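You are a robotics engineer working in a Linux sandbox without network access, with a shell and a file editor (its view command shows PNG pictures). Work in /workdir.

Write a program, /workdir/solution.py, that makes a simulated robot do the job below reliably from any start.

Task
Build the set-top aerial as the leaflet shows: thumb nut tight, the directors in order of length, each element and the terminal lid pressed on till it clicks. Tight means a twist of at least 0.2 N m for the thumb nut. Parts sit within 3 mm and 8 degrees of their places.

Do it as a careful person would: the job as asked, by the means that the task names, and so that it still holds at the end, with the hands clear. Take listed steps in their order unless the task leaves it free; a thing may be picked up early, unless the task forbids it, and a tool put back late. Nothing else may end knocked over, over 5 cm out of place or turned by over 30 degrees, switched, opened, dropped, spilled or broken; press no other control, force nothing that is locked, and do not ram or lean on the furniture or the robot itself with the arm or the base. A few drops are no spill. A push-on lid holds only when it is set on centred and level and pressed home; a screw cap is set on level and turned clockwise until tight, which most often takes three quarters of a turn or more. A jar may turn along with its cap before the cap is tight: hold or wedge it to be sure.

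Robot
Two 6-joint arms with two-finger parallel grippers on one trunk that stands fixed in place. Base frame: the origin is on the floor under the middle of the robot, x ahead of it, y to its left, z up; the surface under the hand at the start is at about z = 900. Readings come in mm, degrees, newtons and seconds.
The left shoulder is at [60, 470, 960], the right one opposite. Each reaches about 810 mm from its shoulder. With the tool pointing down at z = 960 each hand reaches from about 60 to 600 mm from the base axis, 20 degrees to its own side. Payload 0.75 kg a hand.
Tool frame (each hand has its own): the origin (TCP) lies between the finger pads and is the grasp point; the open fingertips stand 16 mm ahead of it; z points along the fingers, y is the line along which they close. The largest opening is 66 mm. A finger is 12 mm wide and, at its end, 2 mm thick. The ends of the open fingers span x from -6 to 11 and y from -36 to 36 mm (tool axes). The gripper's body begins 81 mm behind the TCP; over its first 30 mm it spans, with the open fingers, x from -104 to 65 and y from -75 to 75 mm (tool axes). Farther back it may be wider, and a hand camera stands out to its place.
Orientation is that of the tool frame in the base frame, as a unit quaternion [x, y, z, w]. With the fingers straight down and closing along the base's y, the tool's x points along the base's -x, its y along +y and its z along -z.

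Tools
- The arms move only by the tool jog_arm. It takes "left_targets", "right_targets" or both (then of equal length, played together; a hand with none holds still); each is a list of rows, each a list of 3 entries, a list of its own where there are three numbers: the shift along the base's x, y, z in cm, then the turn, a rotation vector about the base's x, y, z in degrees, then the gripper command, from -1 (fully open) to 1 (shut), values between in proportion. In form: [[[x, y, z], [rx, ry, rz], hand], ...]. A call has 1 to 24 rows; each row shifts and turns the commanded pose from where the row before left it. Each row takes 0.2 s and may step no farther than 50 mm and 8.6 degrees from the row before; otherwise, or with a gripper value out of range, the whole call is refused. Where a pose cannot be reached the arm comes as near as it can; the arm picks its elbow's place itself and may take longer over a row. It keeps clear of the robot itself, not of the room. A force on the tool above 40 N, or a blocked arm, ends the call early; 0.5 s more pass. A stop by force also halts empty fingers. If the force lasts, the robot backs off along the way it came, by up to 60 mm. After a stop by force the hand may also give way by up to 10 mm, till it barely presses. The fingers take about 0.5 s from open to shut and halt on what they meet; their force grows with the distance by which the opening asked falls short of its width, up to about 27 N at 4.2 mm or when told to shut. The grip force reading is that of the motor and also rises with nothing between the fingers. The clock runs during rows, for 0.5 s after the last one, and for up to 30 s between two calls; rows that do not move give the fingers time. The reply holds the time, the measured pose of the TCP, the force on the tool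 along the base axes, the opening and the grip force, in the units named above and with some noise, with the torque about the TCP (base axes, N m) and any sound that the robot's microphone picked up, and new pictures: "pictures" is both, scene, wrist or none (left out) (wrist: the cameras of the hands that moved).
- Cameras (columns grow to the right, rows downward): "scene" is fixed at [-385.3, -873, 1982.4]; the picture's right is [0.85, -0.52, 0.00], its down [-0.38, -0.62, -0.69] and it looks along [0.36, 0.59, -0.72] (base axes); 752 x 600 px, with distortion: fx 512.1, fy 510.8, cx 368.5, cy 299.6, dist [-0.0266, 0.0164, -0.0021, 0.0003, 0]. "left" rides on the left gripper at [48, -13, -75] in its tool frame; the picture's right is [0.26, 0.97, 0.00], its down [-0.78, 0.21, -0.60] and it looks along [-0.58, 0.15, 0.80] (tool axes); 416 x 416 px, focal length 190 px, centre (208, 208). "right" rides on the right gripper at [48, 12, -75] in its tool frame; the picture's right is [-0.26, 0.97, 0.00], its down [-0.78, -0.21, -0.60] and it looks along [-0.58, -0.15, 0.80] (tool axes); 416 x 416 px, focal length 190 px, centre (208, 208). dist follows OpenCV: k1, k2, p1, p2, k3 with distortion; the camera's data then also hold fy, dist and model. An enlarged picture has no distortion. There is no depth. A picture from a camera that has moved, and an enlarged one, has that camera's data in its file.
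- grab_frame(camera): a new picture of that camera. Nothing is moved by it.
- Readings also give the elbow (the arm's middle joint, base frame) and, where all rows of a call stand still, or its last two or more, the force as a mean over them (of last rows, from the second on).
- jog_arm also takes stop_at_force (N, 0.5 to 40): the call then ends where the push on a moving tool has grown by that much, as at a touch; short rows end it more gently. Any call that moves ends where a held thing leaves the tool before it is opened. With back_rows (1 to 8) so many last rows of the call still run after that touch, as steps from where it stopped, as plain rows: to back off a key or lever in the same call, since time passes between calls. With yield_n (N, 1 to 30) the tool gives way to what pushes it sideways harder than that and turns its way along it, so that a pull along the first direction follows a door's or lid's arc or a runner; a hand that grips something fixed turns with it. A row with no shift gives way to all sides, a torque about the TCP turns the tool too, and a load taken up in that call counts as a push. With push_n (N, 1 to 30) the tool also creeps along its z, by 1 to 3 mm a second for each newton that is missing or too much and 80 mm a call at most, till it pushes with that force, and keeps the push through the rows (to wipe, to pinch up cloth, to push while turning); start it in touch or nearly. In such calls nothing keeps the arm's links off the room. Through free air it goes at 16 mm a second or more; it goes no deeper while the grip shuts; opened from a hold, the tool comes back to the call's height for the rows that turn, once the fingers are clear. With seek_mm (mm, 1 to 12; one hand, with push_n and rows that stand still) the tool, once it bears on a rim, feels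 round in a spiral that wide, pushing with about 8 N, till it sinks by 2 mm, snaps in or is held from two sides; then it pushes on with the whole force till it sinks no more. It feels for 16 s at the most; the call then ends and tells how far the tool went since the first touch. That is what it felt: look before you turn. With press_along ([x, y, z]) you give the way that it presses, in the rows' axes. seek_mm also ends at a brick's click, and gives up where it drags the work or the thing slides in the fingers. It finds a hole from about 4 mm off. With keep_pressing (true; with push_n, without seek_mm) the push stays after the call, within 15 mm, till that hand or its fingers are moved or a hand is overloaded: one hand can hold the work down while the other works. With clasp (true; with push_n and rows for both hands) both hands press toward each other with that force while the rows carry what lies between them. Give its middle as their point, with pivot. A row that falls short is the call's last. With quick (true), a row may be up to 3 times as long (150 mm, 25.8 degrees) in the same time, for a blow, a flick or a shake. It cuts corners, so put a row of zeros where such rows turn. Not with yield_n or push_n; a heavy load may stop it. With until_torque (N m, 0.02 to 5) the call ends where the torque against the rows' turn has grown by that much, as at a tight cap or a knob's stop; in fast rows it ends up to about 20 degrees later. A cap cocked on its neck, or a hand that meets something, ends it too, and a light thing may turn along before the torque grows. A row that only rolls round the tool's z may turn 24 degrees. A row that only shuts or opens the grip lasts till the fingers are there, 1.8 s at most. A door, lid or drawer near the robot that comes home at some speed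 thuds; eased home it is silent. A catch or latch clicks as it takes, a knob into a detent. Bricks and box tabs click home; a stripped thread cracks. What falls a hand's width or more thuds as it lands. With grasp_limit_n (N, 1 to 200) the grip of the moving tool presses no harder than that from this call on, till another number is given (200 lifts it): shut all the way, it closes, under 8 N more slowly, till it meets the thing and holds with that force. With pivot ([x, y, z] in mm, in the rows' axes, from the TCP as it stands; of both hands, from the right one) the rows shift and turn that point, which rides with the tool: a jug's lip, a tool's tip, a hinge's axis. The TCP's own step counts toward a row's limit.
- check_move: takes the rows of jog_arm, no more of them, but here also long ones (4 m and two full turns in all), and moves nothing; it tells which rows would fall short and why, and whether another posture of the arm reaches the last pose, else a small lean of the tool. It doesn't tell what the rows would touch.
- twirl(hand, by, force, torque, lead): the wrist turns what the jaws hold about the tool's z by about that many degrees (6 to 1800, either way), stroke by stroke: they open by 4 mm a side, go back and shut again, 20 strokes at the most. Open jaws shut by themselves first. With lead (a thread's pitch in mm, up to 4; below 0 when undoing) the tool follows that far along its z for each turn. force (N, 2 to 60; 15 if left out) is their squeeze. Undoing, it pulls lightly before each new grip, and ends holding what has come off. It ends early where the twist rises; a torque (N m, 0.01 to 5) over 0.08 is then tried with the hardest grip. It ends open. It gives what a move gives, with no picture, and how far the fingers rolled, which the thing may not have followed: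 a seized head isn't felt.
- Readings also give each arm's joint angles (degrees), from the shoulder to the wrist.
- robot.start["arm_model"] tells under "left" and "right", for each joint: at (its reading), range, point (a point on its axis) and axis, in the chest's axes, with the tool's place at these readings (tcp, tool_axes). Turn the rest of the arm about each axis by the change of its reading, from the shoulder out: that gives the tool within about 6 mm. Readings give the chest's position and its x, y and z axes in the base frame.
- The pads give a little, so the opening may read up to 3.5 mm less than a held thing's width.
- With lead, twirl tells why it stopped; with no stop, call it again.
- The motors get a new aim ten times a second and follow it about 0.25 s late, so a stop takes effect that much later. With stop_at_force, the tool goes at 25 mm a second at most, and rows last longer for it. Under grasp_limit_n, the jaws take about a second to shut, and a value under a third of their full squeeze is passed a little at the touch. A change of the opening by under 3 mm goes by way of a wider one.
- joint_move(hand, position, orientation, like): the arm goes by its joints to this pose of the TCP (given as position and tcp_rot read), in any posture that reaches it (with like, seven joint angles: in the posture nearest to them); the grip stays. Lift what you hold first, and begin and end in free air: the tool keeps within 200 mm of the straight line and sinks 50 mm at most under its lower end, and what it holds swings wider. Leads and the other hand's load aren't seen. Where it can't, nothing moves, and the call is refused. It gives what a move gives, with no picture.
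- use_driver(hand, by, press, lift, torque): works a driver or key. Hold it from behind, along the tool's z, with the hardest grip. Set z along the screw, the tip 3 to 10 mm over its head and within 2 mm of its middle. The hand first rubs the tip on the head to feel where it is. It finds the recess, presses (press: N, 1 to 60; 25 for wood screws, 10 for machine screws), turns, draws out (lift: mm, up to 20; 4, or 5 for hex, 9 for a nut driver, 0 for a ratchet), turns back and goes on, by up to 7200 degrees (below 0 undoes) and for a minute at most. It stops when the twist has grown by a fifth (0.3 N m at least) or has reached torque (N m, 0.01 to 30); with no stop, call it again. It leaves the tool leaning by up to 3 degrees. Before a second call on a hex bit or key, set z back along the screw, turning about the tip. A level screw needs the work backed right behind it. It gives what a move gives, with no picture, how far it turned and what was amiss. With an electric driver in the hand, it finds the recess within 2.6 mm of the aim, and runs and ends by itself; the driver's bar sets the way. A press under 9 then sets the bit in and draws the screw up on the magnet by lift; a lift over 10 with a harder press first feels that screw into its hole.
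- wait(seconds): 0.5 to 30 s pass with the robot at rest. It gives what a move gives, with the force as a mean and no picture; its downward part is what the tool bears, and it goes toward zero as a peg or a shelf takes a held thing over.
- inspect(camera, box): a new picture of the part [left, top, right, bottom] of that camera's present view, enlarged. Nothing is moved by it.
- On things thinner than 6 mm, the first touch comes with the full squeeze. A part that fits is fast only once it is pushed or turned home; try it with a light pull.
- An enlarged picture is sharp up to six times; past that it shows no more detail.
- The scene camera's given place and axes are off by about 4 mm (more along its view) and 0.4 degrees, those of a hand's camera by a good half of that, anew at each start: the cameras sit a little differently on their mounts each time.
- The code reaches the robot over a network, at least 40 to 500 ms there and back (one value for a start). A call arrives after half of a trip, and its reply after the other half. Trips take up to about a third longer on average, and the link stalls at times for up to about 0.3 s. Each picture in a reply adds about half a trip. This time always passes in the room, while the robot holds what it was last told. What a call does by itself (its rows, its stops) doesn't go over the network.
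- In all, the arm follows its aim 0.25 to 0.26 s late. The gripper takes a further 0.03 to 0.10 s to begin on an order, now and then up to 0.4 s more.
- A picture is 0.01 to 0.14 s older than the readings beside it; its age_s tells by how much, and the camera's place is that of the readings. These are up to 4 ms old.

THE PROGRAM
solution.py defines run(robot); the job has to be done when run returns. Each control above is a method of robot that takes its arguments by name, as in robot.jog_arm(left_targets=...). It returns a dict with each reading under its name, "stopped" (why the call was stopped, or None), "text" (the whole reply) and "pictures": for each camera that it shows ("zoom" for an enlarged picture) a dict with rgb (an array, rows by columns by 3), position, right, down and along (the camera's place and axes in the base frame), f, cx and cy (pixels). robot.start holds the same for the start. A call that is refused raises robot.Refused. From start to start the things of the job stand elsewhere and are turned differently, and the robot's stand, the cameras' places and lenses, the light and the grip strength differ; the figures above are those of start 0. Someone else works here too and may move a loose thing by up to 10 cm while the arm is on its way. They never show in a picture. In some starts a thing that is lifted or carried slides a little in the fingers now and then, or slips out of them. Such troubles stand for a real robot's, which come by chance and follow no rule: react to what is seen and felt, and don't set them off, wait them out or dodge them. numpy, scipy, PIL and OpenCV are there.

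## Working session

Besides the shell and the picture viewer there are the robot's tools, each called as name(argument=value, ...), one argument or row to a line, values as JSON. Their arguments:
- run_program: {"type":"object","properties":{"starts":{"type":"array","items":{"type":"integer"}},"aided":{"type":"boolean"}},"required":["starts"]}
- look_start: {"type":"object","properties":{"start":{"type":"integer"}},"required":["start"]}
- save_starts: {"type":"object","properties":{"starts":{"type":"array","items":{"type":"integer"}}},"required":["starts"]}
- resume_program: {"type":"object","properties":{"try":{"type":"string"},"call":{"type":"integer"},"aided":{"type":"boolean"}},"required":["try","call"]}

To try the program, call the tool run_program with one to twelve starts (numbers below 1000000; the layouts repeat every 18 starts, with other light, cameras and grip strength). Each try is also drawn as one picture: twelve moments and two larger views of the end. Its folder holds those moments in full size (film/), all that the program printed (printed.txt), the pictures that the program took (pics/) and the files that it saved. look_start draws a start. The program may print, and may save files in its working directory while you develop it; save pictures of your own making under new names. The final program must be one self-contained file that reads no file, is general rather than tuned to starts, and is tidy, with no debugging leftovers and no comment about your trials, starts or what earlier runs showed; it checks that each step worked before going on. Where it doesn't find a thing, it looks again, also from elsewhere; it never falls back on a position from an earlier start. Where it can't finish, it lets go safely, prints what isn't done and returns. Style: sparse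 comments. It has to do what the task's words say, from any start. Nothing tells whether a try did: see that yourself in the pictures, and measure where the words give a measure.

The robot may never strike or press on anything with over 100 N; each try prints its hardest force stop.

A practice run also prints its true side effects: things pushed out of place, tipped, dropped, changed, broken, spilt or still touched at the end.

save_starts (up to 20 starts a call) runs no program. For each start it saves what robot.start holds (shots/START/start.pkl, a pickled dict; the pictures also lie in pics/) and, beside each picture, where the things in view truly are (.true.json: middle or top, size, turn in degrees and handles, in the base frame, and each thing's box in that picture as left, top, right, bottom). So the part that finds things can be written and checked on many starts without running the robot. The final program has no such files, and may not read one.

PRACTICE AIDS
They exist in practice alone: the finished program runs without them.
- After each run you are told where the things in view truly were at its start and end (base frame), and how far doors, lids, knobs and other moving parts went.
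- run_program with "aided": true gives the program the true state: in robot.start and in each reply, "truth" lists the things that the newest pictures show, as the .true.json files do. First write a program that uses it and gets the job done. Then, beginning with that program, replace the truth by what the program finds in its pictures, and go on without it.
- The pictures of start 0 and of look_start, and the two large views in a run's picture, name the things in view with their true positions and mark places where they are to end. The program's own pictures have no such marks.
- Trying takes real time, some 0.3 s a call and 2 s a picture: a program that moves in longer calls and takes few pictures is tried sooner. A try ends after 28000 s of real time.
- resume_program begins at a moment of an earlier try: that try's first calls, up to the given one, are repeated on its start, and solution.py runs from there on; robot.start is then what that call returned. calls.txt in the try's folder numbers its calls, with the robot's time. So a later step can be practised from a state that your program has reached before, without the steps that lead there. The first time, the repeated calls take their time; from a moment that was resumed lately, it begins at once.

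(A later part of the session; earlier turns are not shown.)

View /workdir/shots/0/pics/000_scene.png

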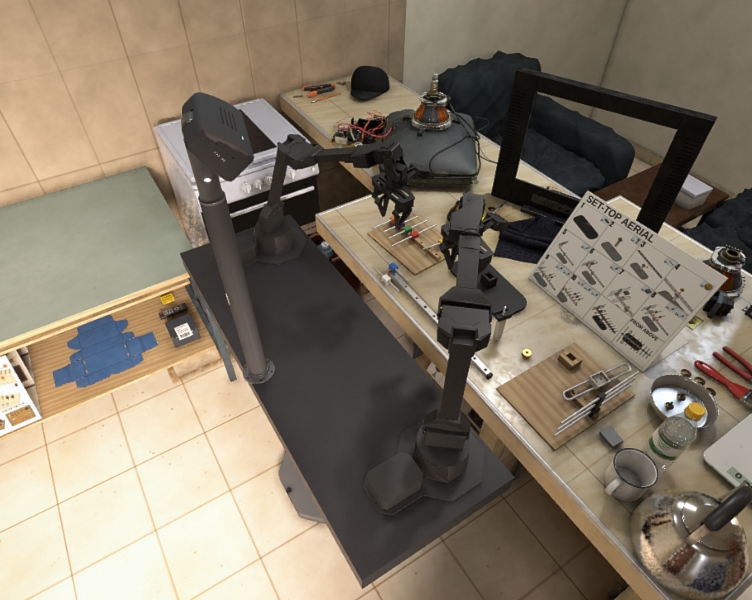

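```bash
cd /workdir; cat > solution.py <<'E'
import numpy as np
from PIL import Image
def run(robot):
    boxes={'leaf':[520,180,730,380],'l1':[550,190,650,280],'l2':[620,220,730,320],'l3':[525,240,625,330],'l4':[590,285,690,375],
     'fit':[520,330,650,460],'dir':[360,200,460,300],'foot':[450,250,550,370]}
    for k,b in boxes.items():
        r=robot.inspect(camera='scene',box=b)
        z=r['pictures']['zoom']
        print(k,{a:(v if a!='rgb' else v.shape) for a,v in z.items()}, r['text'])
        Image.fromarray(z['rgb']).save(k+'.png')
E
python3 - <<'E'
import json,glob
for s in range(18):
    T={}
    d=json.load(open(f'shots/{s}/pics/000_scene.true.json'))
    c=json.load(open(f'shots/{s}/pics/000_scene.json'))
    print('---',s,c['position'],c['along'],c['f'])
    for t in d['things']:
        print('  ',t['name'],t['centre'],t['size'],t['yaw'],t['tilt'],t['foot_top_z'])
E
```

```text
--- 0 [-385.3, -873.0, 1982.4] [0.3614, 0.5881, -0.7235] 512.1
   aerial foot [491.0, -126.0, 923.0] [260.0, 124.0, 46.0] -93.0 0 [900.0, 946.0]
   mast [380.0, -294.0, 963.0] [40.0, 24.0, 126.0] 172.0 0 [900.0, 1026.0]
   boom [275.0, -155.0, 907.0] [464.0, 15.0, 15.0] -90.0 0 [900.0, 915.0]
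   thumb nut [405.0, -381.0, 907.0] [26.0, 26.0, 15.0] 74.0 0 [900.0, 915.0]
   reflector [405.0, -600.0, 954.0] [18.0, 260.0, 79.0] -90.0 0 [915.0, 994.0]
   dipole [482.0, -547.0, 923.0] [32.0, 230.0, 31.0] -95.0 10 [899.0, 948.0]
   director [425.0, 161.0, 926.0] [18.0, 188.0, 23.0] -86.0 0 [915.0, 938.0]
   director [417.0, 269.0, 926.0] [18.0, 179.0, 23.0] -86.0 0 [915.0, 938.0]
   director [484.0, 90.0, 919.0] [18.0, 170.0, 23.0] -85.0 10 [893.0, 946.0]
   director [422.0, 197.0, 926.0] [18.0, 161.0, 23.0] -86.0 0 [915.0, 938.0]
   director [281.0, 69.0, 926.0] [18.0, 152.0, 23.0] 3.0 0 [915.0, 938.0]
   director [420.0, 233.0, 926.0] [18.0, 143.0, 23.0] -86.0 0 [915.0, 938.0]
   director [243.0, 50.0, 911.0] [18.0, 134.0, 23.0] -177.0 0 [900.0, 923.0]
   terminal lid [397.0, -667.0, 908.0] [34.0, 44.0, 16.0] 173.0 0 [900.0, 916.0]
   director board [425.0, 161.0, 912.0] [250.0, 200.0, 24.0] -86.0 0 [900.0, 924.0]
   fittings board [405.0, -520.0, 915.0] [200.0, 280.0, 30.0] -90.0 0 [900.0, 930.0]
--- 1 [-1076.4, -1586.2, 1945.3] [0.4889, 0.7302, -0.4772] 706.2
   aerial foot [460.0, -178.0, 923.0] [260.0, 124.0, 46.0] -95.0 0 [900.0, 946.0]
   mast [410.0, -350.0, 911.0] [40.0, 24.0, 126.0] -169.0 86 [895.0, 927.0]
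   boom [264.0, -139.0, 907.0] [464.0, 15.0, 15.0] -94.0 0 [900.0, 915.0]
   thumb nut [324.0, -143.0, 907.0] [26.0, 26.0, 15.0] 48.0 0 [900.0, 915.0]
   reflector [405.0, -600.0, 954.0] [18.0, 260.0, 79.0] -90.0 0 [915.0, 994.0]
   dipole [405.0, -540.0, 930.0] [32.0, 230.0, 31.0] -90.0 0 [915.0, 946.0]
   director [409.0, 162.0, 926.0] [18.0, 188.0, 23.0] -88.0 0 [915.0, 938.0]
   director [343.0, 330.0, 911.0] [18.0, 179.0, 23.0] -42.0 0 [900.0, 923.0]
   director [411.0, 90.0, 926.0] [18.0, 170.0, 23.0] -88.0 0 [915.0, 938.0]
   director [232.0, 98.0, 911.0] [18.0, 161.0, 23.0] -7.0 180 [900.0, 923.0]
   director [473.0, 16.0, 911.0] [18.0, 152.0, 23.0] 80.0 0 [900.0, 923.0]
   director [407.0, 234.0, 926.0] [18.0, 143.0, 23.0] -88.0 0 [915.0, 938.0]
   director [410.0, 126.0, 926.0] [18.0, 134.0, 23.0] -88.0 0 [915.0, 938.0]
   terminal lid [344.0, -480.0, 916.0] [34.0, 44.0, 16.0] 2.0 0 [908.0, 924.0]
   director board [409.0, 162.0, 912.0] [250.0, 200.0, 24.0] -88.0 0 [900.0, 924.0]
   fittings board [405.0, -520.0, 915.0] [200.0, 280.0, 30.0] -90.0 0 [900.0, 930.0]
--- 2 [-537.5, -863.7, 2159.2] [0.3906, 0.6205, -0.68] 600.6
   aerial foot [532.0, 41.0, 923.0] [260.0, 124.0, 46.0] -103.0 0 [900.0, 946.0]
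   mast [517.0, -136.0, 963.0] [40.0, 24.0, 126.0] 33.0 0 [900.0, 1026.0]
   boom [285.0, 43.0, 907.0] [464.0, 15.0, 15.0] -89.0 0 [900.0, 915.0]
   thumb nut [306.0, -306.0, 909.0] [26.0, 26.0, 15.0] 94.0 11 [899.0, 919.0]
   reflector [455.0, -400.0, 954.0] [18.0, 260.0, 79.0] -90.0 0 [915.0, 994.0]
   dipole [455.0, -340.0, 930.0] [32.0, 230.0, 31.0] -90.0 0 [915.0, 946.0]
   director [350.0, 44.0, 911.0] [18.0, 188.0, 23.0] 161.0 0 [900.0, 923.0]
   director [405.0, 537.0, 911.0] [18.0, 179.0, 23.0] -156.0 0 [900.0, 923.0]
   director [468.0, 284.0, 926.0] [18.0, 170.0, 23.0] -86.0 0 [915.0, 938.0]
   director [461.0, 392.0, 926.0] [18.0, 161.0, 23.0] -86.0 0 [915.0, 938.0]
   director [471.0, 248.0, 926.0] [18.0, 152.0, 23.0] -86.0 0 [915.0, 938.0]
   director [459.0, 427.0, 926.0] [18.0, 143.0, 23.0] -86.0 0 [915.0, 938.0]
   director [349.0, 233.0, 911.0] [18.0, 134.0, 23.0] 175.0 0 [900.0, 923.0]
   terminal lid [316.0, -232.0, 916.0] [34.0, 44.0, 16.0] 176.0 0 [908.0, 924.0]
   director board [464.0, 356.0, 912.0] [250.0, 200.0, 24.0] -86.0 0 [900.0, 924.0]
   fittings board [455.0, -320.0, 915.0] [200.0, 280.0, 30.0] -90.0 0 [900.0, 930.0]
--- 3 [38.8, -1118.7, 1601.8] [0.1873, 0.8365, -0.5149] 578.6
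   aerial foot [512.0, -100.0, 923.0] [260.0, 124.0, 46.0] -93.0 0 [900.0, 946.0]
   mast [445.0, -434.0, 971.0] [40.0, 24.0, 126.0] 30.0 0 [908.0, 1034.0]
   boom [319.0, -75.0, 907.0] [464.0, 15.0, 15.0] -90.0 0 [900.0, 915.0]
   thumb nut [417.0, -335.0, 907.0] [26.0, 26.0, 15.0] -131.0 0 [900.0, 915.0]
   reflector [431.0, -554.0, 954.0] [18.0, 260.0, 79.0] -89.0 0 [915.0, 994.0]
   dipole [431.0, -494.0, 930.0] [32.0, 230.0, 31.0] -89.0 0 [915.0, 946.0]
   director [489.0, 241.0, 926.0] [18.0, 188.0, 23.0] -85.0 0 [915.0, 938.0]
   director [326.0, 213.0, 911.0] [18.0, 179.0, 23.0] 170.0 11 [895.0, 928.0]
   director [495.0, 169.0, 926.0] [18.0, 170.0, 23.0] -85.0 0 [915.0, 938.0]
   director [485.0, 277.0, 926.0] [18.0, 161.0, 23.0] -85.0 0 [915.0, 938.0]
   director [445.0, 418.0, 911.0] [18.0, 152.0, 23.0] -77.0 0 [900.0, 923.0]
   director [482.0, 313.0, 926.0] [18.0, 143.0, 23.0] -85.0 0 [915.0, 938.0]
   director [372.0, 5.0, 912.0] [18.0, 134.0, 23.0] -24.0 0 [900.0, 923.0]
   terminal lid [521.0, -290.0, 908.0] [34.0, 44.0, 16.0] 96.0 0 [900.0, 916.0]
   director board [489.0, 241.0, 912.0] [250.0, 200.0, 24.0] -85.0 0 [900.0, 924.0]
--- 4 [-1102.4, -1595.0, 1836.9] [0.4971, 0.7522, -0.4325] 705.4
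   aerial foot [455.0, -132.0, 923.0] [260.0, 124.0, 46.0] 176.0 0 [900.0, 946.0]
   mast [461.0, -329.0, 963.0] [40.0, 24.0, 126.0] -87.0 0 [900.0, 1026.0]
   boom [274.0, -101.0, 907.0] [464.0, 15.0, 15.0] -90.0 0 [900.0, 915.0]
   thumb nut [474.0, -271.0, 907.0] [26.0, 26.0, 15.0] -20.0 0 [900.0, 915.0]
   reflector [405.0, -550.0, 954.0] [18.0, 260.0, 79.0] -90.0 0 [915.0, 994.0]
   dipole [383.0, -466.0, 924.0] [32.0, 230.0, 31.0] 89.0 18 [897.0, 952.0]
   director [420.0, 220.0, 926.0] [18.0, 188.0, 23.0] -90.0 0 [915.0, 938.0]
   director [420.0, 328.0, 926.0] [18.0, 179.0, 23.0] -90.0 0 [915.0, 938.0]
   director [420.0, 148.0, 926.0] [18.0, 170.0, 23.0] -90.0 0 [915.0, 938.0]
   director [277.0, 206.0, 911.0] [18.0, 161.0, 23.0] -14.0 0 [900.0, 923.0]
   director [458.0, 104.0, 919.0] [18.0, 152.0, 23.0] -98.0 10 [895.0, 944.0]
   director [402.0, 424.0, 911.0] [18.0, 143.0, 23.0] 66.0 0 [900.0, 923.0]
   director [307.0, 31.0, 911.0] [18.0, 134.0, 23.0] -55.0 9 [895.0, 928.0]
   terminal lid [408.0, -399.0, 916.0] [34.0, 44.0, 16.0] 180.0 0 [908.0, 924.0]
   director board [420.0, 220.0, 912.0] [250.0, 200.0, 24.0] -90.0 0 [900.0, 924.0]
   flat screwdriver [677.0, 287.0, 912.0] [214.0, 34.0, 29.0] 32.0 2 [894.0, 931.0]
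--- 5 [-631.7, -898.4, 1537.1] [0.544, 0.7153, -0.4387] 472.7
   aerial foot [583.0, -43.0, 923.0] [260.0, 124.0, 46.0] -114.0 0 [900.0, 946.0]
   mast [451.0, -293.0, 971.0] [40.0, 24.0, 126.0] -1.0 0 [908.0, 1034.0]
   boom [361.0, 115.0, 907.0] [464.0, 15.0, 15.0] -87.0 0 [900.0, 915.0]
   thumb nut [386.0, -303.0, 911.0] [26.0, 26.0, 15.0] 143.0 50 [893.0, 929.0]
   reflector [529.0, -434.0, 954.0] [18.0, 260.0, 79.0] -92.0 0 [915.0, 994.0]
   dipole [531.0, -374.0, 930.0] [32.0, 230.0, 31.0] -92.0 0 [915.0, 946.0]
   director [530.0, 346.0, 926.0] [18.0, 188.0, 23.0] -89.0 0 [915.0, 938.0]
   director [543.0, 152.0, 911.0] [18.0, 179.0, 23.0] 108.0 0 [900.0, 923.0]
   director [504.0, 296.0, 919.0] [18.0, 170.0, 23.0] -86.0 10 [893.0, 946.0]
   director [529.0, 382.0, 926.0] [18.0, 161.0, 23.0] -89.0 0 [915.0, 938.0]
   director [533.0, 238.0, 926.0] [18.0, 152.0, 23.0] -89.0 0 [915.0, 938.0]
   director [494.0, 503.0, 913.0] [18.0, 143.0, 23.0] 40.0 13 [887.0, 940.0]
   director [338.0, 118.0, 909.0] [18.0, 134.0, 23.0] -168.0 90 [900.0, 918.0]
   terminal lid [515.0, -285.0, 916.0] [34.0, 44.0, 16.0] 47.0 0 [908.0, 924.0]
   director board [530.0, 346.0, 912.0] [250.0, 200.0, 24.0] -89.0 0 [900.0, 924.0]
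   fittings board [532.0, -354.0, 915.0] [200.0, 280.0, 30.0] -92.0 0 [900.0, 930.0]
--- 6 [-1051.5, -656.5, 1590.0] [0.6361, 0.6231, -0.4551] 498.9
   aerial foot [489.0, 177.0, 923.0] [260.0, 124.0, 46.0] -84.0 0 [900.0, 946.0]
   mast [398.0, -209.0, 971.0] [40.0, 24.0, 126.0] -24.0 0 [908.0, 1034.0]
   boom [275.0, 145.0, 907.0] [464.0, 15.0, 15.0] -90.0 0 [900.0, 915.0]
   thumb nut [487.0, -364.0, 907.0] [26.0, 26.0, 15.0] -13.0 0 [900.0, 915.0]
   reflector [405.0, -300.0, 954.0] [18.0, 260.0, 79.0] -90.0 0 [915.0, 994.0]
   dipole [307.0, -65.0, 916.0] [32.0, 230.0, 31.0] -30.0 53 [888.0, 944.0]
   director [427.0, 477.0, 926.0] [18.0, 188.0, 23.0] -86.0 0 [915.0, 938.0]
   director [375.0, 617.0, 911.0] [18.0, 179.0, 23.0] -67.0 0 [900.0, 923.0]
   director [255.0, 283.0, 911.0] [18.0, 170.0, 23.0] -3.0 0 [900.0, 923.0]
   director [425.0, 513.0, 926.0] [18.0, 161.0, 23.0] -86.0 0 [915.0, 938.0]
   director [339.0, 292.0, 911.0] [18.0, 152.0, 23.0] -162.0 0 [900.0, 923.0]
   director [422.0, 549.0, 926.0] [18.0, 143.0, 23.0] -86.0 0 [915.0, 938.0]
   director [338.0, 412.0, 919.0] [18.0, 134.0, 23.0] -81.0 0 [908.0, 931.0]
   terminal lid [475.0, -47.0, 908.0] [34.0, 44.0, 16.0] 63.0 0 [900.0, 916.0]
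   lid [440.0, -455.0, 1110.0] [32.0, 32.0, 13.0] -90.0 0 [1103.0, 1116.0]
   kettle lid [328.0, -605.0, 1037.0] [98.0, 98.0, 37.0] 180.0 0 [1019.0, 1056.0]
--- 7 [56.9, -1167.4, 1626.7] [0.1445, 0.8325, -0.5349] 611.0
   aerial foot [487.0, -80.0, 923.0] [260.0, 124.0, 46.0] 89.0 0 [900.0, 946.0]
   mast [387.0, -614.0, 963.0] [40.0, 24.0, 126.0] 172.0 0 [900.0, 1026.0]
   boom [275.0, -105.0, 907.0] [464.0, 15.0, 15.0] -90.0 0 [900.0, 915.0]
   thumb nut [447.0, -262.0, 907.0] [26.0, 26.0, 15.0] 73.0 0 [900.0, 915.0]
   reflector [405.0, -550.0, 954.0] [18.0, 260.0, 79.0] -90.0 0 [915.0, 994.0]
   dipole [336.0, -208.0, 915.0] [32.0, 230.0, 31.0] -2.0 0 [900.0, 931.0]
   director [420.0, 220.0, 926.0] [18.0, 188.0, 23.0] -90.0 0 [915.0, 938.0]
   director [420.0, 328.0, 926.0] [18.0, 179.0, 23.0] -90.0 0 [915.0, 938.0]
   director [297.0, 171.0, 911.0] [18.0, 170.0, 23.0] -5.0 0 [900.0, 923.0]
   director [376.0, 414.0, 911.0] [18.0, 161.0, 23.0] -95.0 0 [900.0, 923.0]
   director [489.0, 136.0, 920.0] [18.0, 152.0, 23.0] 98.0 3 [904.0, 935.0]
   director [420.0, 292.0, 926.0] [18.0, 143.0, 23.0] -90.0 0 [915.0, 938.0]
   director [297.0, 30.0, 911.0] [18.0, 134.0, 23.0] 95.0 10 [888.0, 935.0]
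   terminal lid [405.0, -320.0, 908.0] [34.0, 44.0, 16.0] -114.0 0 [900.0, 916.0]
   director board [420.0, 220.0, 912.0] [250.0, 200.0, 24.0] -90.0 0 [900.0, 924.0]
   flat screwdriver [677.0, 287.0, 912.0] [214.0, 34.0, 29.0] 32.0 2 [894.0, 931.0]
--- 8 [-856.5, -1090.7, 2067.2] [0.5247, 0.6128, -0.5908] 601.3
   aerial foot [561.0, -184.0, 923.0] [260.0, 124.0, 46.0] 95.0 0 [900.0, 946.0]
   mast [375.0, -510.0, 971.0] [40.0, 24.0, 126.0] 114.0 0 [908.0, 1034.0]
   boom [366.0, -134.0, 907.0] [464.0, 15.0, 15.0] -91.0 0 [900.0, 915.0]
   reflector [497.0, -589.0, 954.0] [18.0, 260.0, 79.0] -88.0 0 [915.0, 994.0]
   dipole [405.0, -242.0, 915.0] [32.0, 230.0, 31.0] -160.0 12 [894.0, 936.0]
   director [520.0, 170.0, 926.0] [18.0, 188.0, 23.0] -90.0 0 [915.0, 938.0]
   director [520.0, 278.0, 926.0] [18.0, 179.0, 23.0] -90.0 0 [915.0, 938.0]
   director [520.0, 98.0, 926.0] [18.0, 170.0, 23.0] -90.0 0 [915.0, 938.0]
   director [471.0, 355.0, 911.0] [18.0, 161.0, 23.0] 110.0 0 [900.0, 923.0]
   director [440.0, 52.0, 919.0] [18.0, 152.0, 23.0] -98.0 0 [908.0, 931.0]
   director [520.0, 242.0, 926.0] [18.0, 143.0, 23.0] -90.0 0 [915.0, 938.0]
   director [520.0, 134.0, 926.0] [18.0, 134.0, 23.0] -90.0 0 [915.0, 938.0]
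   terminal lid [458.0, -511.0, 916.0] [34.0, 44.0, 16.0] -118.0 0 [908.0, 924.0]
   enamel mug [420.0, -755.0, 940.0] [118.0, 86.0, 80.0] -180.0 0 [900.0, 980.0]
   kettle lid [428.0, -905.0, 1037.0] [98.0, 98.0, 37.0] 180.0 0 [1019.0, 1056.0]
   lid [540.0, -755.0, 1110.0] [32.0, 32.0, 13.0] -90.0 0 [1103.0, 1116.0]
--- 9 [-850.3, -1464.0, 2032.7] [0.4324, 0.7524, -0.4969] 719.3
   aerial foot [507.0, -7.0, 923.0] [260.0, 124.0, 46.0] -89.0 0 [900.0, 946.0]
   mast [393.0, -212.0, 963.0] [40.0, 24.0, 126.0] 23.0 0 [900.0, 1026.0]
   boom [326.0, 33.0, 907.0] [464.0, 15.0, 15.0] -88.0 0 [900.0, 915.0]
   thumb nut [306.0, -269.0, 909.0] [26.0, 26.0, 15.0] -23.0 11 [898.0, 919.0]
   reflector [455.0, -450.0, 954.0] [18.0, 260.0, 79.0] -90.0 0 [915.0, 994.0]
   dipole [455.0, -390.0, 930.0] [32.0, 230.0, 31.0] -90.0 0 [915.0, 946.0]
   director [492.0, 322.0, 926.0] [18.0, 188.0, 23.0] -88.0 0 [915.0, 938.0]
   director [424.0, 468.0, 911.0] [18.0, 179.0, 23.0] -171.0 0 [900.0, 923.0]
   director [495.0, 250.0, 926.0] [18.0, 170.0, 23.0] -88.0 0 [915.0, 938.0]
   director [491.0, 358.0, 926.0] [18.0, 161.0, 23.0] -88.0 0 [915.0, 938.0]
   director [496.0, 214.0, 926.0] [18.0, 152.0, 23.0] -88.0 0 [915.0, 938.0]
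   director [333.0, 322.0, 911.0] [18.0, 143.0, 23.0] 0.0 14 [898.0, 925.0]
   director [436.0, 165.0, 911.0] [18.0, 134.0, 23.0] -92.0 0 [900.0, 923.0]
   terminal lid [460.0, -178.0, 908.0] [34.0, 44.0, 16.0] -109.0 0 [900.0, 916.0]
   director board [492.0, 322.0, 912.0] [250.0, 200.0, 24.0] -88.0 0 [900.0, 924.0]
   fittings board [455.0, -370.0, 915.0] [200.0, 280.0, 30.0] -90.0 0 [900.0, 930.0]
--- 10 [-647.0, -1553.3, 2289.5] [0.3325, 0.7244, -0.6039] 762.1
   aerial foot [478.0, -240.0, 923.0] [260.0, 124.0, 46.0] -73.0 0 [900.0, 946.0]
   mast [288.0, -651.0, 963.0] [40.0, 24.0, 126.0] 176.0 0 [900.0, 1026.0]
   boom [275.0, -155.0, 907.0] [464.0, 15.0, 15.0] -90.0 0 [900.0, 915.0]
   thumb nut [361.0, -435.0, 915.0] [26.0, 26.0, 15.0] -146.0 0 [908.0, 923.0]
   reflector [405.0, -600.0, 954.0] [18.0, 260.0, 79.0] -90.0 0 [915.0, 994.0]
   dipole [405.0, -540.0, 930.0] [32.0, 230.0, 31.0] -90.0 0 [915.0, 946.0]
   director [420.0, 170.0, 926.0] [18.0, 188.0, 23.0] -90.0 0 [915.0, 938.0]
   director [420.0, 278.0, 926.0] [18.0, 179.0, 23.0] -90.0 0 [915.0, 938.0]
   director [499.0, 117.0, 919.0] [18.0, 170.0, 23.0] 100.0 10 [893.0, 946.0]
   director [377.0, 361.0, 911.0] [18.0, 161.0, 23.0] 95.0 0 [900.0, 923.0]
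   director [296.0, -6.0, 911.0] [18.0, 152.0, 23.0] -114.0 84 [892.0, 930.0]
   director [420.0, 242.0, 926.0] [18.0, 143.0, 23.0] -90.0 0 [915.0, 938.0]
   director [434.0, 1.0, 911.0] [18.0, 134.0, 23.0] 37.0 0 [900.0, 923.0]
   terminal lid [329.0, -293.0, 908.0] [34.0, 44.0, 16.0] -76.0 0 [900.0, 916.0]
   director board [420.0, 170.0, 912.0] [250.0, 200.0, 24.0] -90.0 0 [900.0, 924.0]
   fittings board [405.0, -520.0, 915.0] [200.0, 280.0, 30.0] -90.0 0 [900.0, 930.0]
--- 11 [-350.4, -931.2, 1785.7] [0.3962, 0.7265, -0.5615] 506.0
   aerial foot [526.0, 0.0, 923.0] [260.0, 124.0, 46.0] 90.0 0 [900.0, 946.0]
   mast [524.0, -528.0, 963.0] [40.0, 24.0, 126.0] 125.0 0 [900.0, 1026.0]
   boom [325.0, -5.0, 907.0] [464.0, 15.0, 15.0] -90.0 0 [900.0, 915.0]
   thumb nut [339.0, -308.0, 909.0] [26.0, 26.0, 15.0] -76.0 11 [899.0, 919.0]
   reflector [495.0, -440.0, 954.0] [18.0, 260.0, 79.0] -87.0 0 [915.0, 994.0]
   dipole [492.0, -380.0, 930.0] [32.0, 230.0, 31.0] -87.0 0 [915.0, 946.0]
   director [334.0, 263.0, 911.0] [18.0, 188.0, 23.0] 175.0 10 [893.0, 930.0]
   director [468.0, 417.0, 926.0] [18.0, 179.0, 23.0] -87.0 0 [915.0, 938.0]
   director [354.0, 62.0, 911.0] [18.0, 170.0, 23.0] 141.0 10 [894.0, 929.0]
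   director [471.0, 346.0, 926.0] [18.0, 161.0, 23.0] -87.0 0 [915.0, 938.0]
   director [524.0, 209.0, 920.0] [18.0, 152.0, 23.0] -87.0 9 [901.0, 938.0]
   director [469.0, 381.0, 926.0] [18.0, 143.0, 23.0] -87.0 0 [915.0, 938.0]
   director [474.0, 274.0, 926.0] [18.0, 134.0, 23.0] -87.0 0 [915.0, 938.0]
   terminal lid [442.0, -266.0, 916.0] [34.0, 44.0, 16.0] 61.0 0 [908.0, 924.0]
   director board [473.0, 310.0, 912.0] [250.0, 200.0, 24.0] -87.0 0 [900.0, 924.0]
   fittings board [491.0, -360.0, 915.0] [200.0, 280.0, 30.0] -87.0 0 [900.0, 930.0]
--- 12 [25.1, -1341.2, 1760.8] [0.1326, 0.8611, -0.4908] 730.4
   aerial foot [518.0, -104.0, 923.0] [260.0, 124.0, 46.0] 118.0 0 [900.0, 946.0]
   mast [497.0, -310.0, 971.0] [40.0, 24.0, 126.0] -93.0 0 [908.0, 1034.0]
   boom [328.0, 32.0, 907.0] [464.0, 15.0, 15.0] -92.0 0 [900.0, 915.0]
   thumb nut [450.0, -310.0, 915.0] [26.0, 26.0, 15.0] -90.0 0 [908.0, 923.0]
   reflector [455.0, -450.0, 954.0] [18.0, 260.0, 79.0] -90.0 0 [915.0, 994.0]
   dipole [455.0, -390.0, 930.0] [32.0, 230.0, 31.0] -90.0 0 [915.0, 946.0]
   director [477.0, 332.0, 926.0] [18.0, 188.0, 23.0] -93.0 0 [915.0, 938.0]
   director [416.0, 486.0, 911.0] [18.0, 179.0, 23.0] -109.0 14 [898.0, 925.0]
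   director [473.0, 260.0, 926.0] [18.0, 170.0, 23.0] -93.0 0 [915.0, 938.0]
   director [405.0, 162.0, 912.0] [18.0, 161.0, 23.0] -155.0 0 [900.0, 923.0]
   director [281.0, 179.0, 911.0] [18.0, 152.0, 23.0] -170.0 180 [900.0, 923.0]
   director [481.0, 404.0, 926.0] [18.0, 143.0, 23.0] -93.0 0 [915.0, 938.0]
   director [533.0, 158.0, 911.0] [18.0, 134.0, 23.0] 90.0 0 [900.0, 923.0]
   terminal lid [357.0, -283.0, 916.0] [34.0, 44.0, 16.0] 152.0 0 [908.0, 924.0]
   director board [477.0, 332.0, 912.0] [250.0, 200.0, 24.0] -93.0 0 [900.0, 924.0]
   fittings board [455.0, -370.0, 915.0] [200.0, 280.0, 30.0] -90.0 0 [900.0, 930.0]
--- 13 [-670.8, -1195.6, 1802.1] [0.4297, 0.757, -0.4923] 598.8
   aerial foot [468.0, -69.0, 923.0] [260.0, 124.0, 46.0] 84.0 0 [900.0, 946.0]
   mast [362.0, -271.0, 971.0] [40.0, 24.0, 126.0] 68.0 0 [908.0, 1034.0]
   boom [242.0, 54.0, 907.0] [464.0, 15.0, 15.0] -92.0 0 [900.0, 915.0]
   thumb nut [263.0, -291.0, 915.0] [26.0, 26.0, 15.0] -126.0 0 [908.0, 923.0]
   reflector [412.0, -422.0, 954.0] [18.0, 260.0, 79.0] -82.0 0 [915.0, 994.0]
   dipole [403.0, -362.0, 930.0] [32.0, 230.0, 31.0] -82.0 0 [915.0, 946.0]
   director [389.0, 520.0, 912.0] [18.0, 188.0, 23.0] -173.0 8 [887.0, 936.0]
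   director [315.0, 458.0, 916.0] [18.0, 179.0, 23.0] -1.0 11 [887.0, 944.0]
   director [266.0, 258.0, 912.0] [18.0, 170.0, 23.0] -2.0 3 [896.0, 928.0]
   director [421.0, 130.0, 911.0] [18.0, 161.0, 23.0] 66.0 0 [900.0, 923.0]
   director [299.0, 42.0, 911.0] [18.0, 152.0, 23.0] 17.0 0 [900.0, 923.0]
   director [408.0, 393.0, 926.0] [18.0, 143.0, 23.0] -92.0 0 [915.0, 938.0]
   director [404.0, 285.0, 926.0] [18.0, 134.0, 23.0] -92.0 0 [915.0, 938.0]
   terminal lid [309.0, -162.0, 908.0] [34.0, 44.0, 16.0] -162.0 0 [900.0, 916.0]
   director board [405.0, 321.0, 912.0] [250.0, 200.0, 24.0] -92.0 0 [900.0, 924.0]
   fittings board [401.0, -342.0, 915.0] [200.0, 280.0, 30.0] -82.0 0 [900.0, 930.0]
--- 14 [196.6, -1074.9, 1746.5] [0.0822, 0.7445, -0.6625] 641.3
   aerial foot [496.0, -175.0, 923.0] [260.0, 124.0, 46.0] -17.0 0 [900.0, 946.0]
   mast [387.0, -321.0, 963.0] [40.0, 24.0, 126.0] -17.0 0 [900.0, 1026.0]
   boom [328.0, -99.0, 907.0] [464.0, 15.0, 15.0] -90.0 0 [900.0, 915.0]
   thumb nut [484.0, -304.0, 907.0] [26.0, 26.0, 15.0] -93.0 0 [900.0, 915.0]
   reflector [455.0, -550.0, 954.0] [18.0, 260.0, 79.0] -90.0 0 [915.0, 994.0]
   dipole [428.0, -506.0, 924.0] [32.0, 230.0, 31.0] 89.0 8 [893.0, 954.0]
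   director [310.0, 178.0, 912.0] [18.0, 188.0, 23.0] -173.0 2 [897.0, 926.0]
   director [464.0, 325.0, 926.0] [18.0, 179.0, 23.0] -89.0 0 [915.0, 938.0]
   director [496.0, 203.0, 919.0] [18.0, 170.0, 23.0] 89.0 10 [893.0, 946.0]
   director [465.0, 253.0, 926.0] [18.0, 161.0, 23.0] -89.0 0 [915.0, 938.0]
   director [504.0, 35.0, 911.0] [18.0, 152.0, 23.0] 166.0 0 [900.0, 923.0]
   director [416.0, 385.0, 911.0] [18.0, 143.0, 23.0] -92.0 0 [900.0, 923.0]
   director [439.0, 8.0, 911.0] [18.0, 134.0, 23.0] -9.0 0 [900.0, 923.0]
   terminal lid [452.0, -617.0, 908.0] [34.0, 44.0, 16.0] 7.0 0 [900.0, 916.0]
   director board [465.0, 217.0, 912.0] [250.0, 200.0, 24.0] -89.0 0 [900.0, 924.0]
--- 15 [-128.4, -887.5, 2269.8] [0.1654, 0.5766, -0.8001] 685.8
   aerial foot [445.0, 15.0, 923.0] [260.0, 124.0, 46.0] -118.0 0 [900.0, 946.0]
   mast [252.0, -366.0, 963.0] [40.0, 24.0, 126.0] 22.0 0 [900.0, 1026.0]
   boom [275.0, -5.0, 907.0] [464.0, 15.0, 15.0] -90.0 0 [900.0, 915.0]
   thumb nut [232.0, -178.0, 907.0] [26.0, 26.0, 15.0] -179.0 0 [900.0, 915.0]
   reflector [405.0, -450.0, 954.0] [18.0, 260.0, 79.0] -90.0 0 [915.0, 994.0]
   dipole [456.0, -217.0, 915.0] [32.0, 230.0, 31.0] -75.0 0 [900.0, 931.0]
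   director [420.0, 320.0, 926.0] [18.0, 188.0, 23.0] -90.0 0 [915.0, 938.0]
   director [420.0, 428.0, 926.0] [18.0, 179.0, 23.0] -90.0 0 [915.0, 938.0]
   director [420.0, 248.0, 926.0] [18.0, 170.0, 23.0] -90.0 0 [915.0, 938.0]
   director [420.0, 356.0, 926.0] [18.0, 161.0, 23.0] -90.0 0 [915.0, 938.0]
   director [257.0, 175.0, 912.0] [18.0, 152.0, 23.0] -1.0 0 [900.0, 923.0]
   director [420.0, 392.0, 926.0] [18.0, 143.0, 23.0] -90.0 0 [915.0, 938.0]
   director [420.0, 284.0, 926.0] [18.0, 134.0, 23.0] -90.0 0 [915.0, 938.0]
   terminal lid [464.0, -373.0, 916.0] [34.0, 44.0, 16.0] 25.0 0 [908.0, 924.0]
   lid [440.0, -605.0, 1110.0] [32.0, 32.0, 13.0] -90.0 0 [1103.0, 1116.0]
   director board [420.0, 320.0, 912.0] [250.0, 200.0, 24.0] -90.0 0 [900.0, 924.0]
--- 16 [-671.3, -955.6, 1694.1] [0.5112, 0.6912, -0.5108] 485.4
   aerial foot [483.0, -37.0, 923.0] [260.0, 124.0, 46.0] -70.0 0 [900.0, 946.0]
   mast [426.0, -573.0, 963.0] [40.0, 24.0, 126.0] 41.0 0 [900.0, 1026.0]
   boom [272.0, -50.0, 907.0] [464.0, 15.0, 15.0] -91.0 0 [900.0, 915.0]
   thumb nut [354.0, -536.0, 907.0] [26.0, 26.0, 15.0] 6.0 0 [900.0, 915.0]
   reflector [405.0, -500.0, 954.0] [18.0, 260.0, 79.0] -90.0 0 [915.0, 994.0]
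   dipole [303.0, -175.0, 916.0] [32.0, 230.0, 31.0] 1.0 90 [900.0, 932.0]
   director [420.0, 270.0, 926.0] [18.0, 188.0, 23.0] -90.0 0 [915.0, 938.0]
   director [420.0, 378.0, 926.0] [18.0, 179.0, 23.0] -90.0 0 [915.0, 938.0]
   director [307.0, 83.0, 911.0] [18.0, 170.0, 23.0] 2.0 0 [900.0, 923.0]
   director [378.0, 460.0, 911.0] [18.0, 161.0, 23.0] 94.0 0 [900.0, 923.0]
   director [420.0, 162.0, 926.0] [18.0, 152.0, 23.0] -90.0 0 [915.0, 938.0]
   director [420.0, 342.0, 926.0] [18.0, 143.0, 23.0] -90.0 0 [915.0, 938.0]
   director [420.0, 234.0, 926.0] [18.0, 134.0, 23.0] -90.0 0 [915.0, 938.0]
   terminal lid [386.0, -232.0, 908.0] [34.0, 44.0, 16.0] -172.0 0 [900.0, 916.0]
   director board [420.0, 270.0, 912.0] [250.0, 200.0, 24.0] -90.0 0 [900.0, 924.0]
   flat screwdriver [677.0, 337.0, 912.0] [214.0, 34.0, 29.0] 32.0 2 [894.0, 931.0]
--- 17 [-998.5, -802.7, 1592.4] [0.6474, 0.596, -0.475] 461.0
   aerial foot [454.0, -45.0, 923.0] [260.0, 124.0, 46.0] 14.0 0 [900.0, 946.0]
   mast [462.0, -554.0, 963.0] [40.0, 24.0, 126.0] 146.0 0 [900.0, 1026.0]
   boom [261.0, -58.0, 907.0] [464.0, 15.0, 15.0] -87.0 0 [900.0, 915.0]
   thumb nut [413.0, -216.0, 907.0] [26.0, 26.0, 15.0] 162.0 0 [900.0, 915.0]
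   reflector [412.0, -493.0, 954.0] [18.0, 260.0, 79.0] -88.0 0 [915.0, 994.0]
   dipole [363.0, -430.0, 923.0] [32.0, 230.0, 31.0] -90.0 8 [891.0, 956.0]
   director [444.0, 258.0, 926.0] [18.0, 188.0, 23.0] -88.0 0 [915.0, 938.0]
   director [381.0, 410.0, 911.0] [18.0, 179.0, 23.0] -107.0 0 [900.0, 923.0]
   director [447.0, 186.0, 926.0] [18.0, 170.0, 23.0] -88.0 0 [915.0, 938.0]
   director [442.0, 294.0, 926.0] [18.0, 161.0, 23.0] -88.0 0 [915.0, 938.0]
   director [448.0, 150.0, 926.0] [18.0, 152.0, 23.0] -88.0 0 [915.0, 938.0]
   director [441.0, 330.0, 926.0] [18.0, 143.0, 23.0] -88.0 0 [915.0, 938.0]
   director [275.0, 254.0, 911.0] [18.0, 134.0, 23.0] -21.0 0 [900.0, 923.0]
   terminal lid [322.0, -257.0, 908.0] [34.0, 44.0, 16.0] 89.0 0 [900.0, 916.0]
   lid [440.0, -655.0, 1110.0] [32.0, 32.0, 13.0] -90.0 0 [1103.0, 1116.0]
   director board [444.0, 258.0, 912.0] [250.0, 200.0, 24.0] -88.0 0 [900.0, 924.0]
```

run_program(
  starts=[0],
)

```text
start 0: the program ran to its end; ended at 3 s after 8 calls; force stops 0; side effects: none; picture: runs/002_start0/film.png
truly, at the start (base frame, mm): aerial foot middle [491.0, -126.0, 923.0], turned -93.0 degrees; mast middle [380.0, -294.0, 963.0], turned 172.0 degrees; boom middle [275.0, -155.0, 907.0], turned -90.0 degrees; thumb nut middle [405.0, -381.0, 907.0], turned 74.0 degrees; reflector middle [405.0, -600.0, 954.0], turned -90.0 degrees; dipole middle [482.0, -547.0, 923.0], turned -95.0 degrees; director middle [425.0, 161.0, 926.0], turned -86.0 degrees; director middle [417.0, 269.0, 926.0], turned -86.0 degrees; director middle [484.0, 90.0, 919.0], turned -85.0 degrees; director middle [422.0, 197.0, 926.0], turned -86.0 degrees; director middle [281.0, 69.0, 926.0], turned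 3.0 degrees; director middle [420.0, 233.0, 926.0], turned -86.0 degrees; director middle [243.0, 50.0, 911.0], turned -177.0 degrees; terminal lid middle [397.0, -667.0, 908.0], turned 173.0 degrees; director board middle [425.0, 161.0, 912.0], turned -86.0 degrees; fittings board middle [405.0, -520.0, 915.0], turned -90.0 degrees
truly, at the end (base frame, mm): aerial foot middle [491.0, -126.0, 923.0], turned -93.0 degrees; mast middle [380.0, -294.0, 963.0], turned 172.0 degrees; boom middle [275.0, -155.0, 907.0], turned -90.0 degrees; thumb nut middle [405.0, -381.0, 907.0], turned 74.0 degrees; reflector middle [405.0, -600.0, 954.0], turned -90.0 degrees; dipole middle [482.0, -547.0, 923.0], turned -95.0 degrees; director middle [425.0, 161.0, 926.0], turned -86.0 degrees; director middle [417.0, 269.0, 926.0], turned -86.0 degrees; director middle [484.0, 90.0, 919.0], turned -85.0 degrees; director middle [422.0, 197.0, 926.0], turned -86.0 degrees; director middle [281.0, 69.0, 926.0], turned 3.0 degrees; director middle [420.0, 233.0, 926.0], turned -86.0 degrees; director middle [243.0, 50.0, 911.0], turned -177.0 degrees; terminal lid middle [397.0, -667.0, 908.0], turned 173.0 degrees; director board middle [425.0, 161.0, 912.0], turned -86.0 degrees; fittings board middle [405.0, -520.0, 915.0], turned -90.0 degrees
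leaf {'position': array([-385.3, -873. , 1982.4]), 'right': array([ 0.852 , -0.5235,  0.    ]), 'down': array([-0.3788, -0.6165, -0.6903]), 'along': array([ 0.3614,  0.5881, -0.7235]), 'f': 1516.9, 'cx': -389.4, 'cy': 356.2, 'age_s': 0.103, 'rgb': (599, 752, 3)} 2.96 times; it has an f, cx and cy of its own
l1 {'position': array([-385.3, -873. , 1982.4]), 'right': array([ 0.852 , -0.5235,  0.    ]), 'down': array([-0.3788, -0.6165, -0.6903]), 'along': array([ 0.3614,  0.5881, -0.7235]), 'f': 3380.7, 'cx': -1159.6, 'cy': 727.2, 'age_s': 0.133, 'rgb': (599, 752, 3)} 6.60 times; it has an f, cx and cy of its own
l2 {'position': array([-385.3, -873. , 1982.4]), 'right': array([ 0.852 , -0.5235,  0.    ]), 'down': array([-0.3788, -0.6165, -0.6903]), 'along': array([ 0.3614,  0.5881, -0.7235]), 'f': 3033.8, 'cx': -1453.0, 'cy': 473.6, 'age_s': 0.125, 'rgb': (599, 752, 3)} 5.92 times; it has an f, cx and cy of its own
l3 {'position': array([-385.3, -873. , 1982.4]), 'right': array([ 0.852 , -0.5235,  0.    ]), 'down': array([-0.3788, -0.6165, -0.6903]), 'along': array([ 0.3614,  0.5881, -0.7235]), 'f': 3380.7, 'cx': -993.2, 'cy': 394.5, 'age_s': 0.131, 'rgb': (599, 752, 3)} 6.60 times; it has an f, cx and cy of its own
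l4 {'position': array([-385.3, -873. , 1982.4]), 'right': array([ 0.852 , -0.5235,  0.    ]), 'down': array([-0.3788, -0.6165, -0.6903]), 'along': array([ 0.3614,  0.5881, -0.7235]), 'f': 3362.3, 'cx': -1418.2, 'cy': 95.3, 'age_s': 0.134, 'rgb': (599, 752, 3)} 6.57 times; it has an f, cx and cy of its own
fit {'position': array([-385.3, -873. , 1982.4]), 'right': array([ 0.852 , -0.5235,  0.    ]), 'down': array([-0.3788, -0.6165, -0.6903]), 'along': array([ 0.3614,  0.5881, -0.7235]), 'f': 2322.5, 'cx': -612.5, 'cy': -139.0, 'age_s': 0.107, 'rgb': (599, 752, 3)} 4.54 times; it has an f, cx and cy of its own
dir {'position': array([-385.3, -873. , 1982.4]), 'right': array([ 0.852 , -0.5235,  0.    ]), 'down': array([-0.3788, -0.6165, -0.6903]), 'along': array([ 0.3614,  0.5881, -0.7235]), 'f': 3058.9, 'cx': 127.7, 'cy': 596.5, 'age_s': 0.123, 'rgb': (599, 752, 3)} 5.97 times; it has an f, cx and cy of its own
foot {'position': array([-385.3, -873. , 1982.4]), 'right': array([ 0.852 , -0.5235,  0.    ]), 'down': array([-0.3788, -0.6165, -0.6903]), 'along': array([ 0.3614,  0.5881, -0.7235]), 'f': 2541.3, 'cx': -278.4, 'cy': 246.7, 'age_s': 0.115, 'rgb': (599, 752, 3)} 4.96 times; it has an f, cx and cy of its own
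```

```bash
cd /workdir; ls -R runs | head -50; cat runs/002_start0/calls.txt
```

```text
runs:
002_start0

runs/002_start0:
calls.txt
dir.png
film
film.png
fit.png
foot.png
l1.png
l2.png
l3.png
l4.png
leaf.png
pics
printed.txt
solution.py

runs/002_start0/film:
00_0s.png
01_0s.png
02_0s.png
03_0s.png
04_0s.png
05_0s.png
06_3s.png
07_3s.png
08_3s.png
09_3s.png
10_3s.png
11_3s.png

runs/002_start0/pics:
000_left.json
000_left.png
000_right.json
000_right.png
000_scene.json
000_scene.png
001_zoom.json
001_zoom.png
002_zoom.json
002_zoom.png
003_zoom.json
003_zoom.png
004_zoom.json
004_zoom.png
005_zoom.json
005_zoom.png
1 0.1 s inspect
2 0.5 s inspect
3 1.0 s inspect
4 1.4 s inspect
5 1.9 s inspect
6 2.4 s inspect
7 2.8 s inspect
8 3.3 s inspect
```

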